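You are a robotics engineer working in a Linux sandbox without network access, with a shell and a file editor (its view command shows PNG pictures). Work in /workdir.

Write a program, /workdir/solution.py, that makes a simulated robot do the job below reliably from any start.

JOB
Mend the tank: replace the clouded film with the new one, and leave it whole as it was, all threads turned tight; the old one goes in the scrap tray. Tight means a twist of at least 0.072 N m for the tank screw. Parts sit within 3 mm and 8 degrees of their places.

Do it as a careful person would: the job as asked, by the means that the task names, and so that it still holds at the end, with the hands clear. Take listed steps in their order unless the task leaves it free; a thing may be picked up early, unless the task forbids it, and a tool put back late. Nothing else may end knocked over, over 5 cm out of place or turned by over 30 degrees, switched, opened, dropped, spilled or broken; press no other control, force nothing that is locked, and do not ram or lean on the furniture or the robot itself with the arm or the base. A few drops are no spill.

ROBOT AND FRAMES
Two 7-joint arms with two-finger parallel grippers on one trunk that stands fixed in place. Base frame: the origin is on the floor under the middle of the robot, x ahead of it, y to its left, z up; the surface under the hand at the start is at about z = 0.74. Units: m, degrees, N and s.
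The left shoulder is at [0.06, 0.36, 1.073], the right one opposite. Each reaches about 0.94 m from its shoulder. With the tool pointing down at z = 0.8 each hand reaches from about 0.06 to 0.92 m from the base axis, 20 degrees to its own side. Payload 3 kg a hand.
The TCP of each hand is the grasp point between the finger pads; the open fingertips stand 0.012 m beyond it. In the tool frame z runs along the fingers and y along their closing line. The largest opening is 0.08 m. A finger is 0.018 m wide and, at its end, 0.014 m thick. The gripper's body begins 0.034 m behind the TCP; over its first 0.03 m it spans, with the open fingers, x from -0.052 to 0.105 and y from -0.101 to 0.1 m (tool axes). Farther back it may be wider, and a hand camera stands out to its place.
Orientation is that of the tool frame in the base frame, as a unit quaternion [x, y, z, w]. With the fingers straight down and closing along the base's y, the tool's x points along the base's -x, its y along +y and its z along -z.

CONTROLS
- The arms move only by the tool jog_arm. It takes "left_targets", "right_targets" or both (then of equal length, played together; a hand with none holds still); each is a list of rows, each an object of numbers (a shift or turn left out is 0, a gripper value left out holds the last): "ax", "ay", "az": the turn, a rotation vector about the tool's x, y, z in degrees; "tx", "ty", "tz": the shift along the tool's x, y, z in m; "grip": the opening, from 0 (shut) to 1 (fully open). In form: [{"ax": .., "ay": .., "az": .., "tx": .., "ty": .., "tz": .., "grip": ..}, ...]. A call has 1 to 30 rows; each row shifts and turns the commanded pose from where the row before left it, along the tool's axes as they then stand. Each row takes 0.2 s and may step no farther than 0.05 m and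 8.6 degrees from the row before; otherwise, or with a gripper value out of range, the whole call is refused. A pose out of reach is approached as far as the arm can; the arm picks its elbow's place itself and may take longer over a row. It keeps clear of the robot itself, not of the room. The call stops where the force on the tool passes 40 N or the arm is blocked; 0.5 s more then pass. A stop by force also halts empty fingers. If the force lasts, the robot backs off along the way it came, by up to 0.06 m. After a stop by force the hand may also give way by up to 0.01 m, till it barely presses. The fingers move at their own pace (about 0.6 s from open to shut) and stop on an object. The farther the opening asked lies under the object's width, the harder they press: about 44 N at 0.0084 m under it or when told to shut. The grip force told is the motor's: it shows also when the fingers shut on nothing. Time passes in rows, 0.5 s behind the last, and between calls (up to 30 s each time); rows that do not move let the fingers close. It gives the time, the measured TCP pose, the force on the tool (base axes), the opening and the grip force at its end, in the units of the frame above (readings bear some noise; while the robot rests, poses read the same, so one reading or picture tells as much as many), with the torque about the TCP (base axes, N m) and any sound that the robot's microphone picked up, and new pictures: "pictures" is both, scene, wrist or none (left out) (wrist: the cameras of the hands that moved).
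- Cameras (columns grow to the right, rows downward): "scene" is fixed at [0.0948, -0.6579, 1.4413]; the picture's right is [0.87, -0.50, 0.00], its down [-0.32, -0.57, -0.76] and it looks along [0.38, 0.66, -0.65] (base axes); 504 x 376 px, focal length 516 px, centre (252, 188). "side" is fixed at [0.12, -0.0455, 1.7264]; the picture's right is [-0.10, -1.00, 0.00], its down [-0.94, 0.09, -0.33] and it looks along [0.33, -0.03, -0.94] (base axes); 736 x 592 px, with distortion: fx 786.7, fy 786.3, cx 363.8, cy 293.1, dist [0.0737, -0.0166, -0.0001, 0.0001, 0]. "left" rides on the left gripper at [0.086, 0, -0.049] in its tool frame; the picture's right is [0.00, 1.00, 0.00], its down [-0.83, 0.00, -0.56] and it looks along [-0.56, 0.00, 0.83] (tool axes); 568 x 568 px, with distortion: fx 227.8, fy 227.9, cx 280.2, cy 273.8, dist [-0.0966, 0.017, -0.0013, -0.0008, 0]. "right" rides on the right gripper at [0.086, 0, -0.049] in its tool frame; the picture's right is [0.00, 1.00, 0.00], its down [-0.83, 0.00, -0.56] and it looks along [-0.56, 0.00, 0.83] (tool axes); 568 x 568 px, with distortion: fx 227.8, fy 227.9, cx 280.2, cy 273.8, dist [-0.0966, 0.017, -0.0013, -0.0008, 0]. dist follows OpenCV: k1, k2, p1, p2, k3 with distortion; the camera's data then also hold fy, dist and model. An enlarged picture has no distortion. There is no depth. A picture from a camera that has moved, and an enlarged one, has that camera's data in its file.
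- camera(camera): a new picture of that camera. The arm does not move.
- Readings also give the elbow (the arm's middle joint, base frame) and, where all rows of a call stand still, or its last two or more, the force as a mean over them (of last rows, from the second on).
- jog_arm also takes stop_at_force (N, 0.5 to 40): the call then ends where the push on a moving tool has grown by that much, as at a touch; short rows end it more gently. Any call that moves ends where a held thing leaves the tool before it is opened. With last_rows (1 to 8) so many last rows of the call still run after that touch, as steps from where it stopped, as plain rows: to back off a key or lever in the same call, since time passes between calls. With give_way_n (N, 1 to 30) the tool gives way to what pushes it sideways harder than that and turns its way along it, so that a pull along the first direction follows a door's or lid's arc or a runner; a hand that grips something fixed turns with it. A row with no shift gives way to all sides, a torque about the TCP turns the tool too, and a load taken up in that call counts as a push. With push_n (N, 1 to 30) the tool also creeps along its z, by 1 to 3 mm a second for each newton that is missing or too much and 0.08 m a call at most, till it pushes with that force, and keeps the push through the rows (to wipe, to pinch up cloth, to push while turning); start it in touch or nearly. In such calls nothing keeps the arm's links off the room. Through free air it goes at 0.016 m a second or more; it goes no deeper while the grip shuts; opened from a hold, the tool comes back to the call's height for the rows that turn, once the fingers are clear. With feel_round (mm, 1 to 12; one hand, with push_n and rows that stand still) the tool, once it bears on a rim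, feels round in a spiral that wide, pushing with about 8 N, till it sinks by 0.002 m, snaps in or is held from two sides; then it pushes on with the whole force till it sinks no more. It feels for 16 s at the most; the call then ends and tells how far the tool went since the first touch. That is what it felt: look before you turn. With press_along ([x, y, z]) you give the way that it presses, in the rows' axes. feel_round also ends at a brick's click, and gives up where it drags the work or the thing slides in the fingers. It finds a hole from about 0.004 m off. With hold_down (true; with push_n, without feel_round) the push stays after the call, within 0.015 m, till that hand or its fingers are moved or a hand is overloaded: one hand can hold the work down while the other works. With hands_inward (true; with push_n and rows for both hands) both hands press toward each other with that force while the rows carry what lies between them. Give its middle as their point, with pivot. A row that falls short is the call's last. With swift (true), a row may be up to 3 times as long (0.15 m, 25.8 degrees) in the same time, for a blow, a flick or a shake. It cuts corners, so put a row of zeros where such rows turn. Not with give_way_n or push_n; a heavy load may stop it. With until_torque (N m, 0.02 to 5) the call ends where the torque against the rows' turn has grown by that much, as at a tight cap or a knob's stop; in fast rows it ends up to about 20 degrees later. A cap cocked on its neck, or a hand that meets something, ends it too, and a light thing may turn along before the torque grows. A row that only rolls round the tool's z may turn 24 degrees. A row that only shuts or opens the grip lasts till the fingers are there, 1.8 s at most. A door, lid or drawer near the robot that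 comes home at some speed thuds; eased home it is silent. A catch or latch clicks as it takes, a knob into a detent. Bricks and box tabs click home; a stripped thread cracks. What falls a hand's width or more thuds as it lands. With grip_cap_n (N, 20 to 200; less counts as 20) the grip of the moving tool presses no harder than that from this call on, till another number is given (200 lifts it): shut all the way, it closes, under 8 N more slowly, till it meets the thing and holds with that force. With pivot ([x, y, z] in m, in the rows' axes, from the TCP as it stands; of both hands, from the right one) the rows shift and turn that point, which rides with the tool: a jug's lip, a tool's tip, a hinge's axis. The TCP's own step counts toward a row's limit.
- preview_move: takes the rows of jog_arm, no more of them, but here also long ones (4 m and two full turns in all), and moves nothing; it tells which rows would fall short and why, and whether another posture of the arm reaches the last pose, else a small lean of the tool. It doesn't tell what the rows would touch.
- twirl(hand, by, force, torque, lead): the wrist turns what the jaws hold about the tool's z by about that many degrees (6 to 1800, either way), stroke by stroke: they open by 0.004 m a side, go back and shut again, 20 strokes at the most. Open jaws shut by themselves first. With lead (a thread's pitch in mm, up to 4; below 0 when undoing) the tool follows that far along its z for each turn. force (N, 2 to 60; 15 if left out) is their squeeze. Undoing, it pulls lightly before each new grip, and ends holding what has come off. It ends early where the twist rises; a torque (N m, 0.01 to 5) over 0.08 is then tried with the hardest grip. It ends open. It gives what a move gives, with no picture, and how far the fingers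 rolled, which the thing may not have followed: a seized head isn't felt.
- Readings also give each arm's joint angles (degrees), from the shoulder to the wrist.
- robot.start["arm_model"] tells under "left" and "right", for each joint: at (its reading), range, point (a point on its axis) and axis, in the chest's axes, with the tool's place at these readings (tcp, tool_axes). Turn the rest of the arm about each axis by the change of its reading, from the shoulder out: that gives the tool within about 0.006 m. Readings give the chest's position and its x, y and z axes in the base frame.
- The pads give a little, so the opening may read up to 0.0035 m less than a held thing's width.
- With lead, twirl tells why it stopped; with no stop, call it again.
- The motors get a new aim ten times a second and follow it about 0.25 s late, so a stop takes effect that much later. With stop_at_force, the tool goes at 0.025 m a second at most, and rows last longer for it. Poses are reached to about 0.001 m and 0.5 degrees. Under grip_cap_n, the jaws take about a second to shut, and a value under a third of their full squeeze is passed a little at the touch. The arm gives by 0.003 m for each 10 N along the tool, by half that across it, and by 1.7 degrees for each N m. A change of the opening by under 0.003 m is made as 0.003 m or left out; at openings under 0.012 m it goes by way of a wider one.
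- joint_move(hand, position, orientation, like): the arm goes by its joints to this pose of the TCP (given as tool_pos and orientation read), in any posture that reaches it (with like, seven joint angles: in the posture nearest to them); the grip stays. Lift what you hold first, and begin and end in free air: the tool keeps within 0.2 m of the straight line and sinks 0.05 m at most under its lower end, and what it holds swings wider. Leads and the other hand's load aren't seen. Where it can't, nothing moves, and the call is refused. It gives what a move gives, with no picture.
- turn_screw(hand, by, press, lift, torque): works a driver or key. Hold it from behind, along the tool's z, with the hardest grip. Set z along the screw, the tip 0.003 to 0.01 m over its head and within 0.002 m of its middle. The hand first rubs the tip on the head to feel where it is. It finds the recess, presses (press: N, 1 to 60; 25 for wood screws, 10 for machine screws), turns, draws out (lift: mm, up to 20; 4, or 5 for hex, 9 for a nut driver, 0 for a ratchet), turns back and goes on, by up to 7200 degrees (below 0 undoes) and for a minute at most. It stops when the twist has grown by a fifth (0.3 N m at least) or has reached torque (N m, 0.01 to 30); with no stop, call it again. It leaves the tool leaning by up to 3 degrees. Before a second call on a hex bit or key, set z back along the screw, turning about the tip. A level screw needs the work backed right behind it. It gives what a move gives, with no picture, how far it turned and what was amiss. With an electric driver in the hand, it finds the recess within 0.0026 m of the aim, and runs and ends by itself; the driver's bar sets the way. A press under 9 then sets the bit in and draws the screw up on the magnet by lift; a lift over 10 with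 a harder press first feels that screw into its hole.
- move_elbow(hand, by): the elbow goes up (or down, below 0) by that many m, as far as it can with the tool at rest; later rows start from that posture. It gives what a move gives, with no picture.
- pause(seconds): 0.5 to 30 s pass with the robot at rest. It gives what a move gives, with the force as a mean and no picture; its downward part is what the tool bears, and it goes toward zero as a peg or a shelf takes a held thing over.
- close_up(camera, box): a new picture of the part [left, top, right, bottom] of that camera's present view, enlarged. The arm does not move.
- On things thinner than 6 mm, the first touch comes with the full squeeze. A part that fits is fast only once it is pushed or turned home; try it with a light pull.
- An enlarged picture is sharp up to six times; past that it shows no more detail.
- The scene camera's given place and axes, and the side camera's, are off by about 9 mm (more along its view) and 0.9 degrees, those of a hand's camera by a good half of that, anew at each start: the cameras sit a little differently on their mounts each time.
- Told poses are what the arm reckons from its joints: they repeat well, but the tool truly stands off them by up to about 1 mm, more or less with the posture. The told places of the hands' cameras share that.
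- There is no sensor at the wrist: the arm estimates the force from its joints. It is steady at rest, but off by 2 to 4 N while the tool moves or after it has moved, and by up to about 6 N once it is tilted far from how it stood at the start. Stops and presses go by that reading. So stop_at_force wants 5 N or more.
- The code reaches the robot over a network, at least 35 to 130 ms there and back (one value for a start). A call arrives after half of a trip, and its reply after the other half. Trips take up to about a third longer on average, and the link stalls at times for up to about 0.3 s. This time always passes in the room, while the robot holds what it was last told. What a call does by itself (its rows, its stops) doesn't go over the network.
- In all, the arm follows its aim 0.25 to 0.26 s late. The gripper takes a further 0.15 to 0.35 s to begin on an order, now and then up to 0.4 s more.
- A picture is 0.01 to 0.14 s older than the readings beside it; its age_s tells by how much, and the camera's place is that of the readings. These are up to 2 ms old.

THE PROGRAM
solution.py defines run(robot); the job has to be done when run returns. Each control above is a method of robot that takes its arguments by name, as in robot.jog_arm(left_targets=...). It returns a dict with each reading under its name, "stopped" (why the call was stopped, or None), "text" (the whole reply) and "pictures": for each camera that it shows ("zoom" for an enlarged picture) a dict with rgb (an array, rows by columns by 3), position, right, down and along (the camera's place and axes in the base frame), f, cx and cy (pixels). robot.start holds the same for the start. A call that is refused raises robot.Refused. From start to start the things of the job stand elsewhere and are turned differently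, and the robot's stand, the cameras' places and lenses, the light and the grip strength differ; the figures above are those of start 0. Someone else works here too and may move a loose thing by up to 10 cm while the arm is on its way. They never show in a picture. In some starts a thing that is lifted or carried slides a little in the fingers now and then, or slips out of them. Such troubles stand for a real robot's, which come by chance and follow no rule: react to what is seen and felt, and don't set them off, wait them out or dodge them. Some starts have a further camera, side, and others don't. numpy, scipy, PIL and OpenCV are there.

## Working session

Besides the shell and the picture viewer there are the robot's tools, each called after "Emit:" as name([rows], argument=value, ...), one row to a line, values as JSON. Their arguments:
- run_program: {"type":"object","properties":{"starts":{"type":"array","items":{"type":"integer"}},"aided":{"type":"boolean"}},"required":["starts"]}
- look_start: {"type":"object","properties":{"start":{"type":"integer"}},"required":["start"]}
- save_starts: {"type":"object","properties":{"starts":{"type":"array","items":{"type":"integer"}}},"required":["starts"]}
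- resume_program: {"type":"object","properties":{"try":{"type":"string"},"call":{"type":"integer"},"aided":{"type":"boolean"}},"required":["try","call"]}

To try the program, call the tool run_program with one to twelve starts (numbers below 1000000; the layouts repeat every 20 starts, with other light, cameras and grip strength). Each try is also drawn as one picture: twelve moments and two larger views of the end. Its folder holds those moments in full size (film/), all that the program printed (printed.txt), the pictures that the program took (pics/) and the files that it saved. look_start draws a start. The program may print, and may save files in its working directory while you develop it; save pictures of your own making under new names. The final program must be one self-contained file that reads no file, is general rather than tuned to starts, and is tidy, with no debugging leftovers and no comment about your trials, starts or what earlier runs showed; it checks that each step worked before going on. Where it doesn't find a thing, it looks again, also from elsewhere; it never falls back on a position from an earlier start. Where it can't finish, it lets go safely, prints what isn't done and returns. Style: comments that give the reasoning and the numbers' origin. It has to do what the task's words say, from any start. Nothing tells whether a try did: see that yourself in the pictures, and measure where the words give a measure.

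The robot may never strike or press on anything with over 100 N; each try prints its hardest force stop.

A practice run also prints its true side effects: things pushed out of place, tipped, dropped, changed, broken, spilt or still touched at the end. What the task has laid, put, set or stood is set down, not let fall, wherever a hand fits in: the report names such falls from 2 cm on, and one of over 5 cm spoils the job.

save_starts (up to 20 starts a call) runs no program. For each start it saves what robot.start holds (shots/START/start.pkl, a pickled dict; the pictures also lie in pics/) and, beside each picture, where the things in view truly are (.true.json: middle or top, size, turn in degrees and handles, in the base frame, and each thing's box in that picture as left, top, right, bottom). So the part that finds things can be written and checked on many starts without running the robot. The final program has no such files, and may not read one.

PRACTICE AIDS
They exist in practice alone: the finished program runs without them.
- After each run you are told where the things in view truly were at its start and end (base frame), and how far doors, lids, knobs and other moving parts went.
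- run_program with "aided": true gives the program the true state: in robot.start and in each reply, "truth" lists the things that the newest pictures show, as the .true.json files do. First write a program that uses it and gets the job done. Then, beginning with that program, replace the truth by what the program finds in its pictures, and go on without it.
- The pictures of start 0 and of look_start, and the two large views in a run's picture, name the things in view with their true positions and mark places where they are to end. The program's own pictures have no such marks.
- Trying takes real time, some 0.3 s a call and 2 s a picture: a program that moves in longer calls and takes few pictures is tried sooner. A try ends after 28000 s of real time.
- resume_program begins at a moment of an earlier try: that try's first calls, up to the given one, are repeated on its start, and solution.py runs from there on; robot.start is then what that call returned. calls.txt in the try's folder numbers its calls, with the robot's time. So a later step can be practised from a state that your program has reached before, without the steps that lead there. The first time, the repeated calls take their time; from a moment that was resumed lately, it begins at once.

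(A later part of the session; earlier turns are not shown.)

```bash
cd /workdir; ls; ls dev; cat build.sh; wc -l dev/p*.py dev/dbg.py; cat dev/p5_job.py
```

```text
__pycache__
build.sh
dev
mont.py
pics
runs
shots
solution.py
start0
tools_sum.py
v
base.py
dbg.py
e1.py
e2.py
e3.py
e4.py
e5.py
e6.py
e7.py
e8.py
mkstate.py
mounts.pkl
off.py
p1_geom.py
p2_fit.py
p3_find.py
p4_hand.py
p5_job.py
state.py
t1.py
t2.py
t3.py
t4.py
t5.py
t6.py
t7.py
t8.py
x1.py
x2.py
x3.py
#!/bin/bash
# dev build: with logging
cd /workdir; cat dev/p1_geom.py dev/dbg.py dev/p2_fit.py dev/p3_find.py <(echo; echo) dev/p4_hand.py dev/p5_job.py "$@" > solution.py; python -m py_compile solution.py
  109 dev/p1_geom.py
  275 dev/p2_fit.py
   99 dev/p3_find.py
  137 dev/p4_hand.py
  363 dev/p5_job.py
   48 dev/dbg.py
 1031 total
# ---------------------------------------------------------------------------
# The job
# ---------------------------------------------------------------------------
STROKE = (-180, 20)                      # the left hand's roll at the two ends of a stroke on a screw
CLEAR_Z = BODY_TOP + PIN_H + 4 * MM      # a part carried with its foot this high clears all on the board
ATTEMPTS = 5


class Job:
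    def __init__(self, robot):
        self.left, self.right = Hand(robot, 'left'), Hand(robot, 'right')
        self.tank = None                 # the body's top face
        self.ring = None
        self.head_z = {}                 # the TCP's height when it touches each screw's head, screwed home

    def rest(self, hand):
        hand.travel(upright((0.38, self.tank[1, 3] - 0.4 * hand.inward, 1.05)), 0.95)

    # -- finding -------------------------------------------------------------
    def find_tank(self):
        hand = self.left
        self.right.travel(upright((0.38, -0.42, 1.05)), 1.05)
        for x, y in ((0.42, 0.3), (0.42, 0.12), (0.55, 0.3)):
            hand.travel(upright((x, y, 1.06)), 1.06)
            for M in RING.spot(hand.view()):
                self.tank = facing(M, pose(R=rot('z', 90)))
                return
        raise Trouble('no tank in sight')

    def calibrate(self, hand):
        s = hand.inward
        ring = raised(self.tank, FILM_H + RING_H)
        views, poses = [], []
        for R in (rot('z', -20 * s), rot('z', 60 * s), rot('z', 130 * s), rot('z', 90 * s) @ rot('y', 18),
                  rot('x', 20 * s), rot('y', -15)):
            hand.fly(pose(ring[:3, 3] - R @ DOWN @ (0, 0, 0.14), R @ DOWN))
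            view = hand.view(carry(ring, corners(HALF_L + 0.01, HALF_W + 0.01)))
            M, share = RING.fit(view, ring, 20 * MM)
            dbg_fit(view, RING, ring, M, share)  #DBG
            if share > GOOD_FIT:
                views.append(view)
                poses.append(M)
        if len(views) < 4:
            raise Trouble(f'the {hand.side} camera does not show the clamp ring clearly')
        hand.mount, ring, spread = calibrate(views, poses)
        self.tank = raised(level(ring), -FILM_H - RING_H)
        dbg('CAL', hand.side, len(views), 'mount', vec(hand.mount), 'ring', vec(ring), 'spread %.2f' % (spread * 1000))  #DBG

    def search(self, hand, part, near):
        """Look for a part from several places around the point `near`."""
        for shift in ((0, 0, 0), (-0.08, -0.08 * hand.inward, 0.06), (-0.08, 0.08 * hand.inward, 0.06)):
            hand.travel(upright(np.array([*near[:2], 0.97]) + shift), 0.95)
            view = hand.view()
            for rough in part.spot(view):
                view = hand.view(carry(rough, corners(0.125, 0.085)))
                for lean in ((0, 0), (12, 0), (-12, 0), (0, 8), (0, -8)):
                    M, share = part.fit(view, rough @ pose(R=rot('xy', lean)), 14 * MM)
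                    dbg_fit(view, part, rough, M, share)  #DBG
                    if share > GOOD_FIT + 0.1:
                        return M
        raise Trouble(f'the {part.name} is nowhere in sight')

    def locate(self, hand, part, M):
        """The pose of a part that should be at M: as seen from here, or else after a search."""
        found = hand.see(part, M)
        return facing(self.search(hand, part, M[:3, 3]), M) if found is None else found

    # -- moving parts --------------------------------------------------------
    def awkwardness(self, hand, M, grip):
        """0 for a grip that is easy on the wrist and keeps the hand from the leaflet behind the tank."""
        G = M @ grip
        body = carry(G, [(0.105, 0, -0.05), (0, 0.1, -0.05), (0, -0.1, -0.05)])
        behind = body[:, 0].max() - self.tank[0, 3] - 0.1
        roll = abs(hand.yaw(G) - 70 * hand.inward) - 110
        beside = (np.abs(carry(inv(self.tank), G[:3, 3])[:2]) - (HALF_L, HALF_W)).max()
        squeezed = 0.04 - beside if M[2, 3] < self.tank[2, 3] else 0
        return max(behind, 0) / 0.02 + max(roll, 0) / 30 + max(squeezed, 0) / 0.005 + beside * 0 + abs(roll + 110) / 200

    def choose_grip(self, hand, part, M, rank):
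        """The part's pose (of its two) and the grip: the easiest, or the next ones after it."""
        choices = [(P, grip) for P in (M, M @ HALF_TURN) for grip in part.grips]
        if part is RING:
            return min(choices, key=lambda c: abs(hand.yaw(c[0] @ c[1]) + 90))
        if part is OLD_FILM:
            return min(choices, key=lambda c: (c[0] @ c[1])[1, 3] - 3 * (c[0] @ c[1])[0, 3])
        choices.sort(key=lambda c: self.awkwardness(hand, *c))
        return choices[rank % 2]

    def pick_up(self, hand, part, M, grip):
        """Take a part that lies at M, and lift it clear.  Returns its pose in the hand."""
        hand.grip(part.gape)
        hand.travel(raised(M @ grip, 25 * MM), CLEAR_Z + 50 * MM)
        M = hand.see(part, M)
        if M is None:
            raise Trouble(f'the {part.name} is no longer where it was')
        G = (level(M) if tilt(M) < 1 else M) @ grip
        hand.fly(G @ pose((0, 0, -14 * MM)))
        if not hand.go(G, step=4 * MM, stop_at_force=8):
            raise Trouble(f'the fingers met something on their way to the {part.name}')
        if abs(hand.grip(0) - part.width + 0.7 * MM) > 2 * MM:
            raise Trouble(f'the fingers missed the {part.name}')
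        foot = carry(M, corners(z=-self.thickness(part)))[:, 2].min()
        self.hold_on(hand, part, hand.go(raised(G, max(CLEAR_Z - foot, 5 * MM)), step=4 * MM))
        return self.in_hand(hand, part, inv(grip))

    @staticmethod
    def thickness(part):
        return RING_H if part is RING else FILM_H

    @staticmethod
    def hold_on(hand, part, moved):
        if not moved or hand.opening < part.width - 2.7 * MM:
            raise Trouble(f'the {part.name} slipped or was held back')

    @staticmethod
    def in_hand(hand, part, held):
        M = hand.see(part, hand.pose @ held)
        if M is None:
            M = hand.see(part, hand.pose @ held, 15 * MM)
        if M is None:
            raise Trouble(f'the {part.name} is not seen in the hand')
        dbg('HELD', part.name, vec(inv(held) @ inv(hand.pose) @ M))  #DBG
        return inv(hand.pose) @ M

    def put_down(self, hand, part, held, goal):
        """Carry the part over the goal, see how it sits in the fingers now, and lower it."""
        over = raised(goal, CLEAR_Z + self.thickness(part) - goal[2, 3])
        self.hold_on(hand, part, hand.fly(over @ inv(held), step=0.025, pivot=held[:3, 3]))
        held = self.in_hand(hand, part, held)
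        near = raised(goal, min(over[2, 3] - goal[2, 3], 20 * MM))
        self.hold_on(hand, part, hand.fly(near @ inv(held), step=0.015))
        dbg('AIM', part.name, vec(inv(near) @ hand.pose @ held))  #DBG
        landed = hand.go(raised(goal, -0.5 * MM) @ inv(held), step=2 * MM, stop_at_force=8)
        M = hand.see(part, hand.pose @ held)
        dbg('LANDED', part.name, landed, None if M is None else vec(inv(goal) @ M))  #DBG
        hand.grip(part.gape)
        hand.fly(raised(hand.aim, 25 * MM))

    def move(self, hand, part, M, find_goal, is_home):
        """Move a part that lies at M.  `find_goal` gives its goal for the chosen grip."""
        for attempt in range(ATTEMPTS):
            try:
                M, grip = self.choose_grip(hand, part, M, attempt // 2)
                goal = find_goal(grip)
                held = self.pick_up(hand, part, M, grip)
                self.put_down(hand, part, held, goal)
                M = goal
            except Trouble as trouble:
                print(f'{trouble}; trying again')
                self.let_go(hand, part.gape)
            M = self.locate(hand, part, M)
            if is_home(M):
                return M
        raise Trouble(f'the {part.name} did not get to its place')

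    def let_go(self, hand, gape):
        """Lower what the fingers may still hold until it rests, open them and rise."""
        if hand.reading('grasp_force') > 10 and hand.opening > 2 * MM:
            hand.go(raised(hand.aim, BOARD_Z + TIP - hand.aim[2, 3]), step=3 * MM, stop_at_force=7)
        hand.grip(gape)
        hand.fly(raised(hand.aim, 40 * MM))

    # -- screws --------------------------------------------------------------
    def over_screw(self, i):
        """Bring the left hand over a screw.  Returns the point of the ring's top face under its head."""
        hand = self.left
        ring = raised(self.tank, FILM_H + RING_H)
        for _ in range(3):
            spot = carry(ring, (*SCREW_XY[i], 0))
            hand.travel(upright(spot + (0, 0, TIP + 25 * MM), np.mean(STROKE)), spot[2] + TIP + 25 * MM)
            found = hand.see(RING, ring)
            if found is not None:
                self.tank = raised(level(found), -FILM_H - RING_H)
                return carry(found, (*SCREW_XY[i], 0))
            ring = facing(self.search(hand, RING, ring[:3, 3]), ring)
        raise Trouble('the clamp ring is not seen from close by')

    def touch_head(self, spot, rise):
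        """The TCP's height with the shut fingers on a screw's head, which stands about `rise` proud."""
        hand = self.left
        top = upright(spot + (0, 0, TIP + HEAD_H + rise), np.mean(STROKE))
        above = raised(top, 6 * MM)
        # Aiming 2.5 mm too low makes the arm give way with about 8 N.
        hand.run(hand.line(hand.aim, above) + [0.0] + hand.line(above, raised(top, -2.5 * MM), step=2 * MM))
        z = hand.pose[2, 3]
        hand.run(hand.line(hand.aim, above) + [15 * MM])
        return z

    def strokes(self, spot, z, degrees):
        """Turn a screw by its head with the TCP at height z; above 0 drives it in."""
        hand = self.left
        start, end = STROKE if degrees < 0 else STROKE[::-1]
        count = int(abs(degrees) / abs(end - start) + 0.99)
        end = start - degrees / count
        for _ in range(count):
            low = upright((*spot[:2], z), start)
            steps = self.regrip(low) + hand.line(low, upright(low[:3, 3], end), turn=20)
            if not hand.run(steps) or abs(hand.opening - HEAD_D + 0.7 * MM) > 2 * MM:
                raise Trouble('the fingers lost the screw')

    def regrip(self, low):
        """Steps that let go of a head, roll back clear of the ring, and take the head again at `low`."""
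        hand = self.left
        high = raised(low, 6 * MM)
        here = upright(high[:3, 3], hand.yaw(hand.aim))
        return ([15 * MM] + hand.line(hand.aim, here) + hand.line(here, high, turn=24)
                + hand.line(high, low, step=3 * MM) + [0.0])

    def leave_screw(self):
        hand = self.left
        here = upright(hand.aim[:3, 3] + (0, 0, 14 * MM), hand.yaw(hand.aim))
        hand.run([15 * MM] + hand.line(hand.aim, here)
                 + hand.line(here, upright(here[:3, 3], np.mean(STROKE)), turn=24))

    def turn_screw(self, i, spot, turns):
        self.strokes(spot, self.head_z[i] - HEAD_H + 1.2 * MM, 360 * turns)
        self.leave_screw()

    def rise(self, i, spot, expected):
        rise = self.touch_head(spot, expected) - self.head_z[i]
        dbg('RISE', i, '%.2f (expected %.2f)' % (rise * 1000, expected * 1000))  #DBG
        return rise

    def undo_screw(self, i):
        spot = self.over_screw(i)
        if i not in self.head_z:
            self.head_z[i] = self.touch_head(spot, 0)
            dbg('HEAD', i, 'z', self.head_z[i], 'vs vision %.2f' % ((self.head_z[i] - spot[2] - TIP - HEAD_H) * 1000))  #DBG
            rise = 0
        else:
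            rise = self.rise(i, spot, THREAD / 2)
        if rise < 2.5 * MM:
            self.turn_screw(i, spot, -(3.1 * MM - rise) / PITCH)
            rise = self.rise(i, spot, 3.1 * MM)
        if rise < 2.5 * MM:
            raise Trouble('a screw does not come loose')
        self.turn_screw(i, spot, -max(THREAD - rise, 0) / PITCH - 0.7)

    def start_screw(self, i):
        spot = self.over_screw(i)
        rise = self.rise(i, spot, THREAD)
        if rise < -1.5 * MM:
            raise Trouble('a screw is missing')
        if rise > 1.5 * MM:
            self.turn_screw(i, spot, min(rise - 0.5 * MM, 2.65 * MM) / PITCH)
            if self.rise(i, spot, 1 * MM) > 1.5 * MM:
                raise Trouble('a screw does not take its thread')

    def tighten_screw(self, i):
        hand = self.left
        spot = self.over_screw(i)
        z = self.head_z[i] - HEAD_H + 1.2 * MM
        self.strokes(spot, z, 360 * (max(self.rise(i, spot, 0.5 * MM), 0) / PITCH + 0.5))
        low = upright((*spot[:2], z), np.mean(STROKE) + 20)
        for limit in (0.1, 0.13, 0.16, 0.2, 0.25):  #DBG
            hand.run(self.regrip(low))
            ran = hand.run(hand.line(low, upright(low[:3, 3], np.mean(STROKE) - 20), turn=4), until_torque=limit)
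            dbg('TORQUE', i, limit, 'reached' if not ran else 'no', 'after %.1f' % (hand.yaw(low) - hand.yaw(hand.pose)))  #DBG
        self.leave_screw()
        if abs(self.rise(i, spot, 0)) > 0.5 * MM:
            raise Trouble('a screw is not home')

    def each_screw(self, step):
        for i in range(len(SCREW_XY)):
            for attempt in range(ATTEMPTS):
                try:
                    step(i)
                    break
                except Trouble as trouble:
                    self.leave_screw()
                    if attempt == ATTEMPTS - 1:
                        raise
                    print(f'{trouble}; trying again')

    # -- the steps -----------------------------------------------------------
    def get_ready(self):
        self.find_tank()
        self.rest(self.left)
        self.right.view()
        self.calibrate(self.right)
        self.rest(self.right)
        self.calibrate(self.left)

    def undo_screws(self):
        self.each_screw(self.undo_screw)

    def park_ring(self):
        spot = self.tank @ pose((-0.02, 0.145, 0))
        spot[2, 3] = BOARD_Z + RING_H
        self.ring = self.move(self.left, RING, raised(self.tank, FILM_H + RING_H), lambda grip: spot,
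                              lambda M: gap(facing(M, spot), spot) < 15 * MM)

    def scrap_old_film(self):
        hand = self.right
        self.rest(self.left)
        tray = [self.tank @ pose((-0.2, 0.03, 0))]

        def find_goal(grip):
            tray[0] = level(facing(self.search(hand, TRAY, tray[0][:3, 3]), HALF_TURN))
            return tray[0] @ pose((3 * MM, 0, TRAY_FLOOR + FILM_H - TRAY_H))

        def is_home(M):
            inside = carry(inv(tray[0]) @ M, corners(TAB_X, HALF_W))
            return (np.abs(inside[:, :2]) < TRAY_HALF).all() and inside[:, 2].max() < -8 * MM
        self.move(hand, OLD_FILM, raised(self.tank, FILM_H), find_goal, is_home)
        self.rest(hand)

    def measure_tank(self, part, height, hand_pose):
        """See the tank from where the hand will hold the next part, so that the arm's errors cancel."""
        hand = self.left
        M = raised(self.tank, height)
        for _ in range(3):
            hand.travel(raised(M @ hand_pose, 25 * MM), CLEAR_Z + 50 * MM)
            found = hand.see(part, M)
            if found is not None:
                self.tank = raised(level(found), -height)
                return
            M = level(facing(self.search(hand, part, M[:3, 3]), M))
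        raise Trouble(f'the {part.name} is not seen from close by')

    def sits(self, M, height):
        seat = raised(self.tank, height)
        dbg('SITS', vec(inv(seat) @ facing(M, seat)))  #DBG
        return gap(facing(M, seat), seat) < 3 * MM

    def fit_new_film(self):
        hand = self.left

        def find_goal(grip):
            hand.grip(NEW_FILM.gape)
            self.measure_tank(BODY, 0, raised(grip, FILM_H))
            return raised(self.tank, FILM_H)
        film = self.search(hand, NEW_FILM, self.tank[:3, 3] + (-0.05, 0.22, 0))
        self.move(hand, NEW_FILM, film, find_goal, lambda M: self.sits(M, FILM_H))

    def refit_ring(self):
        def find_goal(grip):
            self.measure_tank(NEW_FILM, FILM_H, raised(grip, RING_H))
            return raised(self.tank, FILM_H + RING_H)
        self.move(self.left, RING, self.ring, find_goal, lambda M: self.sits(M, FILM_H + RING_H))

    def start_screws(self):
        self.each_screw(self.start_screw)

    def tighten_screws(self):
        self.each_screw(self.tighten_screw)


def run(robot):
    robot = Counted(robot)  #DBG
    job = Job(robot)
    steps = [(job.get_ready, 'find the tank'), (job.undo_screws, 'undo the screws'),
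             (job.park_ring, 'take the clamp ring off'), (job.scrap_old_film, 'put the clouded film in the tray'),
             (job.fit_new_film, 'fit the new film'), (job.refit_ring, 'put the clamp ring back'),
             (job.start_screws, 'drive the screws in'), (job.tighten_screws, 'tighten the screws')]
    for i, (step, _) in enumerate(steps):
        dbg('STEP', _); save(job, step.__name__)  #DBG
        try:
            step()
        except Trouble as trouble:
            print(f'Stopped: {trouble}. Not done: {", ".join(name for _, name in steps[i:])}.')
            break
    job.rest(job.left)
```

```bash
cd /workdir; cat dev/p1_geom.py dev/dbg.py dev/p4_hand.py
```

```text
from itertools import combinations

import cv2
import numpy as np
from scipy.ndimage import gaussian_filter1d
from scipy.optimize import least_squares
from scipy.spatial.transform import Rotation

MM = 0.001

# ---------------------------------------------------------------------------
# Sizes.  Parts were measured in close-ups; the hand's come from its data sheet.
# A part's frame has its origin in the middle of its top face, x along its long
# side and z up.  Poses are 4 x 4 matrices in the base frame.
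# ---------------------------------------------------------------------------
TABLE_Z = 0.74
BOARD_Z = TABLE_Z + 9 * MM
HALF_L, HALF_W = 88 * MM, 56 * MM        # body, film frame and ring share this outline
BODY_H, FILM_H, RING_H = 26 * MM, 3 * MM, 8 * MM
BODY_TOP = BOARD_Z + BODY_H
WINDOW = (70 * MM, 38 * MM)
SCREW_XY = [(50 * MM, 47 * MM), (-50 * MM, -47 * MM), (50 * MM, -47 * MM), (-50 * MM, 47 * MM)]  # crosswise
PIN_XY = [(79 * MM, 0.0), (-79 * MM, 0.0)]
HOLE_R, PIN_H = 2.8 * MM, 14 * MM
HEAD_D, HEAD_H, PITCH = 8.5 * MM, 4 * MM, 0.8 * MM
THREAD = 3.4 * MM                        # a screw rises this far before it comes free
TAB_X, TAB_HALF_W, TAB_T, TAB_TOP = 104 * MM, 13 * MM, 4 * MM, 12.7 * MM
TRAY_HALF, TRAY_H, TRAY_FLOOR = (117.5 * MM, 75 * MM), 22 * MM, 4 * MM
TIP = 12 * MM                            # the fingertips stand this far beyond the TCP
DOWN = np.diag([-1.0, 1.0, -1.0])        # fingers down, closing along the base's y


def pose(p=(0, 0, 0), R=None):
    M = np.eye(4)
    M[:3, 3] = p
    if R is not None:
        M[:3, :3] = R
    return M


def rot(axis, degrees):
    return Rotation.from_euler(axis, degrees, degrees=True).as_matrix()


def nudge(v):
    """The pose of a shift v[:3] (m) and a rotation vector v[3:] (rad)."""
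    return pose(v[:3], Rotation.from_rotvec(v[3:]).as_matrix())


def raised(M, dz):
    return pose((0, 0, dz)) @ M


def upright(p, yaw=0.0):
    """The hand's pose with the fingers straight down, turned by `yaw` about the vertical."""
    return pose(p, rot('z', yaw) @ DOWN)


def carry(M, points):
    return np.asarray(points, float) @ M[:3, :3].T + M[:3, 3]


def inv(M):
    return np.linalg.inv(M)


def heading(M):
    """Where the x axis points, in degrees about the vertical."""
    return np.degrees(np.arctan2(M[1, 0], M[0, 0]))


def tilt(M):
    return np.degrees(np.arccos(np.clip(abs(M[2, 2]), 0, 1)))


def level(M):
    return pose(M[:3, 3], rot('z', heading(M)))


def wrap(degrees, period=360):
    return (degrees + period / 2) % period - period / 2


def angle_between(A, B):
    return np.degrees(Rotation.from_matrix(A[:3, :3].T @ B[:3, :3]).magnitude())


def corners(half_x=HALF_L, half_y=HALF_W, z=0.0):
    return np.array([[half_x, half_y, z], [-half_x, half_y, z], [-half_x, -half_y, z], [half_x, -half_y, z]])


def gap(A, B):
    """How far the corners of a frame-shaped part move between two poses."""
    return np.linalg.norm(carry(A, corners()) - carry(B, corners()), axis=1).max()


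HALF_TURN = pose(R=rot('z', 180))        # every part looks and fits the same after it


def facing(M, like):
    """M or M after half a turn, whichever is nearer to `like`."""
    return M if M[:3, 0] @ like[:3, 0] >= 0 else M @ HALF_TURN


# The hand camera in the tool frame, as the data sheet gives it (columns: right, down, along).
CAMERA = pose((0.086, 0, -0.049), np.array([[0, -0.828, -0.5607], [1, 0, 0], [0, -0.5607, 0.828]]))
CAMERA[:3, :3] = Rotation.from_matrix(CAMERA[:3, :3]).as_matrix()


import pickle, builtins
np.set_printoptions(precision=2, suppress=True, linewidth=250)
_LOG = open('log.txt', 'w'); _N = {'pic': 0, 'call': 0, 't': 0.0, 'truth': None}
def dbg(*a):
    _LOG.write('[%d %.0f] ' % (_N['call'], _N['t']) + ' '.join(str(x) for x in a) + '\n'); _LOG.flush()
def vec(M): return np.r_[M[:3, 3] * 1000, Rotation.from_matrix(M[:3, :3]).as_rotvec(degrees=True)]
def dbg_move(h, rows, options):
    r = h.reply; P = h.pose
    err = np.r_[(P[:3, 3] - h.aim[:3, 3]) * 1000, Rotation.from_matrix(P[:3, :3] @ h.aim[:3, :3].T).as_rotvec(degrees=True)]
    ex = {k: v for k, v in r.items() if not k.startswith(('left', 'right', 'chest')) and k not in ('text', 'pictures', 'truth', 'time_s') and v is not None}
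    dbg('  ', h.side[0], len(rows), options or '', 'at', P[:3, 3] * 1000, 'yaw %.0f' % h.yaw(P), 'err', err, 'F', h.reading('wrist_force'), 'M', h.reading('moment'), 'open %.1f/%.0f' % (h.opening * 1000, h.reading('grasp_force')), 'J7', h.reading('joint angles')[6], str(ex)[:200] if ex else '')
def dbg_pic(h, reply):
    _N['pic'] += 1
    tr = reply.get('truth')
    if tr is not None:
        tr = tr['things'] if isinstance(tr, dict) else tr
        L = [(t['name'][:7], t['centre'], t['yaw'], t['tilt']) for t in tr if 'centre' in t and t['name'] in ('film', 'clouded film', 'blue clamp ring', 'tank screw', 'resin tank body')]
        L = [x for x in L if x not in (_N['truth'] or [])]; _N['truth'] = [(t['name'][:7], t['centre'], t['yaw'], t['tilt']) for t in tr if 'tilt' in t and 'centre' in t]
        if L: dbg('      truth', str(L).replace(' ', '').replace("'", ''))
def dbg_fit(view, part, M, found, share):
    model = part.edges; model.name = part.name.replace(' ', '_')
    dbg('    fit', model.name, 'share %.2f' % share, 'pose', found[:3, 3] * 1000, 'head %.2f tilt %.2f' % (heading(found), tilt(found)), 'moved', vec(inv(M) @ found))
    im = np.ascontiguousarray(view.rgb[:, :, ::-1].astype(np.uint8))
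    rows = np.array(model.rows); P = carry(found, rows[:, :3])
    sight = carry(inv(found), view.eye[:3, 3]) - rows[:, :3]
    f1, f2 = (sight * rows[:, 6:9]).sum(1) > 0, (sight * rows[:, 9:12]).sum(1) > 0
    use = ((f1 != f2) if model.hue else (f1 | f2)) & view.shows(P)
    for u in view.project(P[use]): cv2.circle(im, tuple(int(n) for n in np.round(u * 16)), 12, (0, 255, 255), -1, cv2.LINE_AA, 4)
    cv2.imwrite('fit_%03d_%s.jpg' % (_N['call'], model.name), im)
    _FITS.append(dict(index=_N['pic'] - 1, call=_N['call'], model=model.name, M=M, found=found, share=share, mount=view.mount, opening=view.opening)); pickle.dump(_FITS, open('fits.pkl', 'wb'))
_FITS = []
class Counted:
    def __init__(s, robot): s._r = robot
    def __getattr__(s, k):
        f = getattr(s._r, k)
        if k in ('start', 'Refused'): return f
        def g(**kw):
            out = f(**kw); _N['call'] += 1; _N['t'] = out.get('time_s', _N['t']); return out
        return g
def print(*a):
    dbg('PRINT', *a); builtins.print(*a)


def save(job, tag='state'):
    d = {k: v for k, v in vars(job).items() if k not in ('left', 'right', 'robot')}
    pickle.dump(dict(d, mounts=(job.left.mount, job.right.mount), aims=(job.left.aim, job.right.aim), call=_N['call']), open(tag + '.pkl', 'wb'))


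# ---------------------------------------------------------------------------
# A hand: moving, gripping and looking
# ---------------------------------------------------------------------------
GOOD_FIT = 0.65                          # true fits find 0.75 to 1 of the edges, false ones under 0.55


class Trouble(Exception):
    """A step could not be finished."""


class Hand:
    """Rows add up on the commanded pose, which the robot doesn't tell: `aim` keeps track of it."""

    def __init__(self, robot, side):
        self.robot, self.side = robot, side
        self.inward = -1 if side == 'left' else 1      # the sign of y toward the other hand
        self.lens = None
        self.mount = np.eye(4)
        self.reply = robot.start
        self.aim = self.pose

    def reading(self, name):
        return np.array(self.reply[f'{self.side}_{name}'], float)

    @property
    def pose(self):
        return pose(self.reading('tool_pos'), Rotation.from_quat(self.reading('orientation')).as_matrix())

    @property
    def opening(self):
        return float(self.reading('opening'))

    def yaw(self, M):
        """The hand's turn about the vertical, counted the way round that the wrist can go.

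        The last joint's range is centred on a turn of about 70 degrees toward the other hand."""
        return 70 * self.inward + wrap(heading(pose(R=M[:3, :3] @ DOWN)) - 70 * self.inward)

    def line(self, start, end, step=0.04, turn=8.0, pivot=(0, 0, 0)):
        """Poses from start to end, at most `step` m and `turn` degrees apart.

        The point `pivot` of the tool frame goes straight."""
        yaws = self.yaw(start), self.yaw(end)
        leans = [rot('z', -y) @ M[:3, :3] for y, M in zip(yaws, (start, end))]
        swing = Rotation.from_matrix(leans[0].T @ leans[1]).as_rotvec()
        origin, shift = carry(start, pivot), carry(end, pivot) - carry(start, pivot)
        degrees = abs(yaws[1] - yaws[0]) + np.degrees(np.linalg.norm(swing))
        length = np.linalg.norm(shift) + np.radians(degrees) * np.linalg.norm(pivot)
        count = int(max(length / step, degrees / turn) + 0.999) or 1
        turns = [rot('z', yaws[0] + s * (yaws[1] - yaws[0])) @ leans[0] @ Rotation.from_rotvec(s * swing).as_matrix()
                 for s in np.arange(1, count + 1) / count]
        return [pose(origin + (i + 1) / count * shift - R @ pivot, R) for i, R in enumerate(turns)]

    def rows(self, steps):
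        """Rows for a list of steps: poses to pass through, and openings (m) to wait for."""
        rows, last = [], self.aim
        for step in steps:
            if np.ndim(step):
                change = inv(last) @ step
                numbers = [*change[:3, 3], *Rotation.from_matrix(change[:3, :3]).as_rotvec(degrees=True)]
                rows.append({k: round(float(n), 7) for k, n in zip(('tx', 'ty', 'tz', 'ax', 'ay', 'az'), numbers)
                             if abs(n) > 1e-7})
                last = step
            else:
                rows.append({'grip': step / 0.08})
        return rows, last

    def run(self, steps, **options):
        """Play the steps.  Returns whether they ran to their end."""
        for first in range(0, len(steps), 30):
            rows, self.aim = self.rows(steps[first:first + 30])
            self.reply = self.robot.jog_arm(**{f'{self.side}_targets': rows}, **options)
            dbg_move(self, rows, options)  #DBG
            if self.reply['stopped'] or self.off_aim(12 * MM, 4):
                self.aim = self.pose
                return False
        return True

    def off_aim(self, distance, degrees):
        return (np.linalg.norm(self.pose[:3, 3] - self.aim[:3, 3]) > distance
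                or angle_between(self.pose, self.aim) > degrees)

    def go(self, *poses, step=0.04, pivot=(0, 0, 0), **options):
        """Move along straight lines through the poses.  Returns whether the hand got there."""
        ends = [self.aim, *poses]
        return self.run([M for a, b in zip(ends, ends[1:]) for M in self.line(a, b, step, pivot=pivot)],
                        **options)

    def fly(self, *poses, **options):
        """A move through free air.  There the hand is where it is told to be, within the joints'
        friction of about 0.5 mm, so each arrival refines the reckoning of the commanded pose."""
        arrived = self.go(*poses, **options)
        if arrived and self.off_aim(1.5 * MM, 0.7):
            self.aim = self.pose
            arrived = self.go(poses[-1], **options)
        change = inv(self.aim) @ self.pose
        self.aim = self.aim @ nudge(0.3 * np.r_[change[:3, 3], Rotation.from_matrix(change[:3, :3]).as_rotvec()])
        return arrived

    def travel(self, end, height):
        """Up to `height`, across, and down to the end pose."""
        way = [raised(M, max(0.0, height - M[2, 3])) for M in (self.aim, end)]
        if not self.fly(*way, end):
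            raise Trouble(f'the {self.side} hand could not get to {np.round(end[:3, 3], 2)}')

    def grip(self, opening):
        self.run([opening])
        return self.opening

    def view(self, points=None):
        """A picture from the hand's camera, enlarged to the given points as far as it shows them."""
        self.reply = self.robot.pause(seconds=0.5)     # the picture may be older than the reading
        if points is not None and self.lens:
            whole = View(self.lens, self.mount)
            whole.told = self.pose @ CAMERA
            size = whole.rgb.shape[0] - 1
            u = np.clip(whole.project(points), 0, size)
            half = max(np.ptp(u, axis=0).max() / 2 + 25, 48)       # sharp up to six times
            if half < 0.4 * size:
                middle = np.clip((u.min(0) + u.max(0)) / 2, half, size - half)
                box = [int(n) for n in (*(middle - half), *(middle + half))]
                reply = self.robot.close_up(camera=self.side, box=box)
                dbg_pic(self, reply)  #DBG
                return View(reply['pictures']['zoom'], self.mount, self.opening)
        reply = self.robot.camera(camera=self.side)
        dbg_pic(self, reply)  #DBG
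        self.lens = reply['pictures'][self.side]
        return View(self.lens, self.mount, self.opening)

    def see(self, part, M, off=5 * MM):
        """The pose of a part that should be within `off` of M, or None if it isn't seen there."""
        view = self.view(carry(M, part.points))
        found, share = part.fit(view, M, off)
        dbg_fit(view, part, M, found, share)  #DBG
        return found if share > GOOD_FIT else None
```

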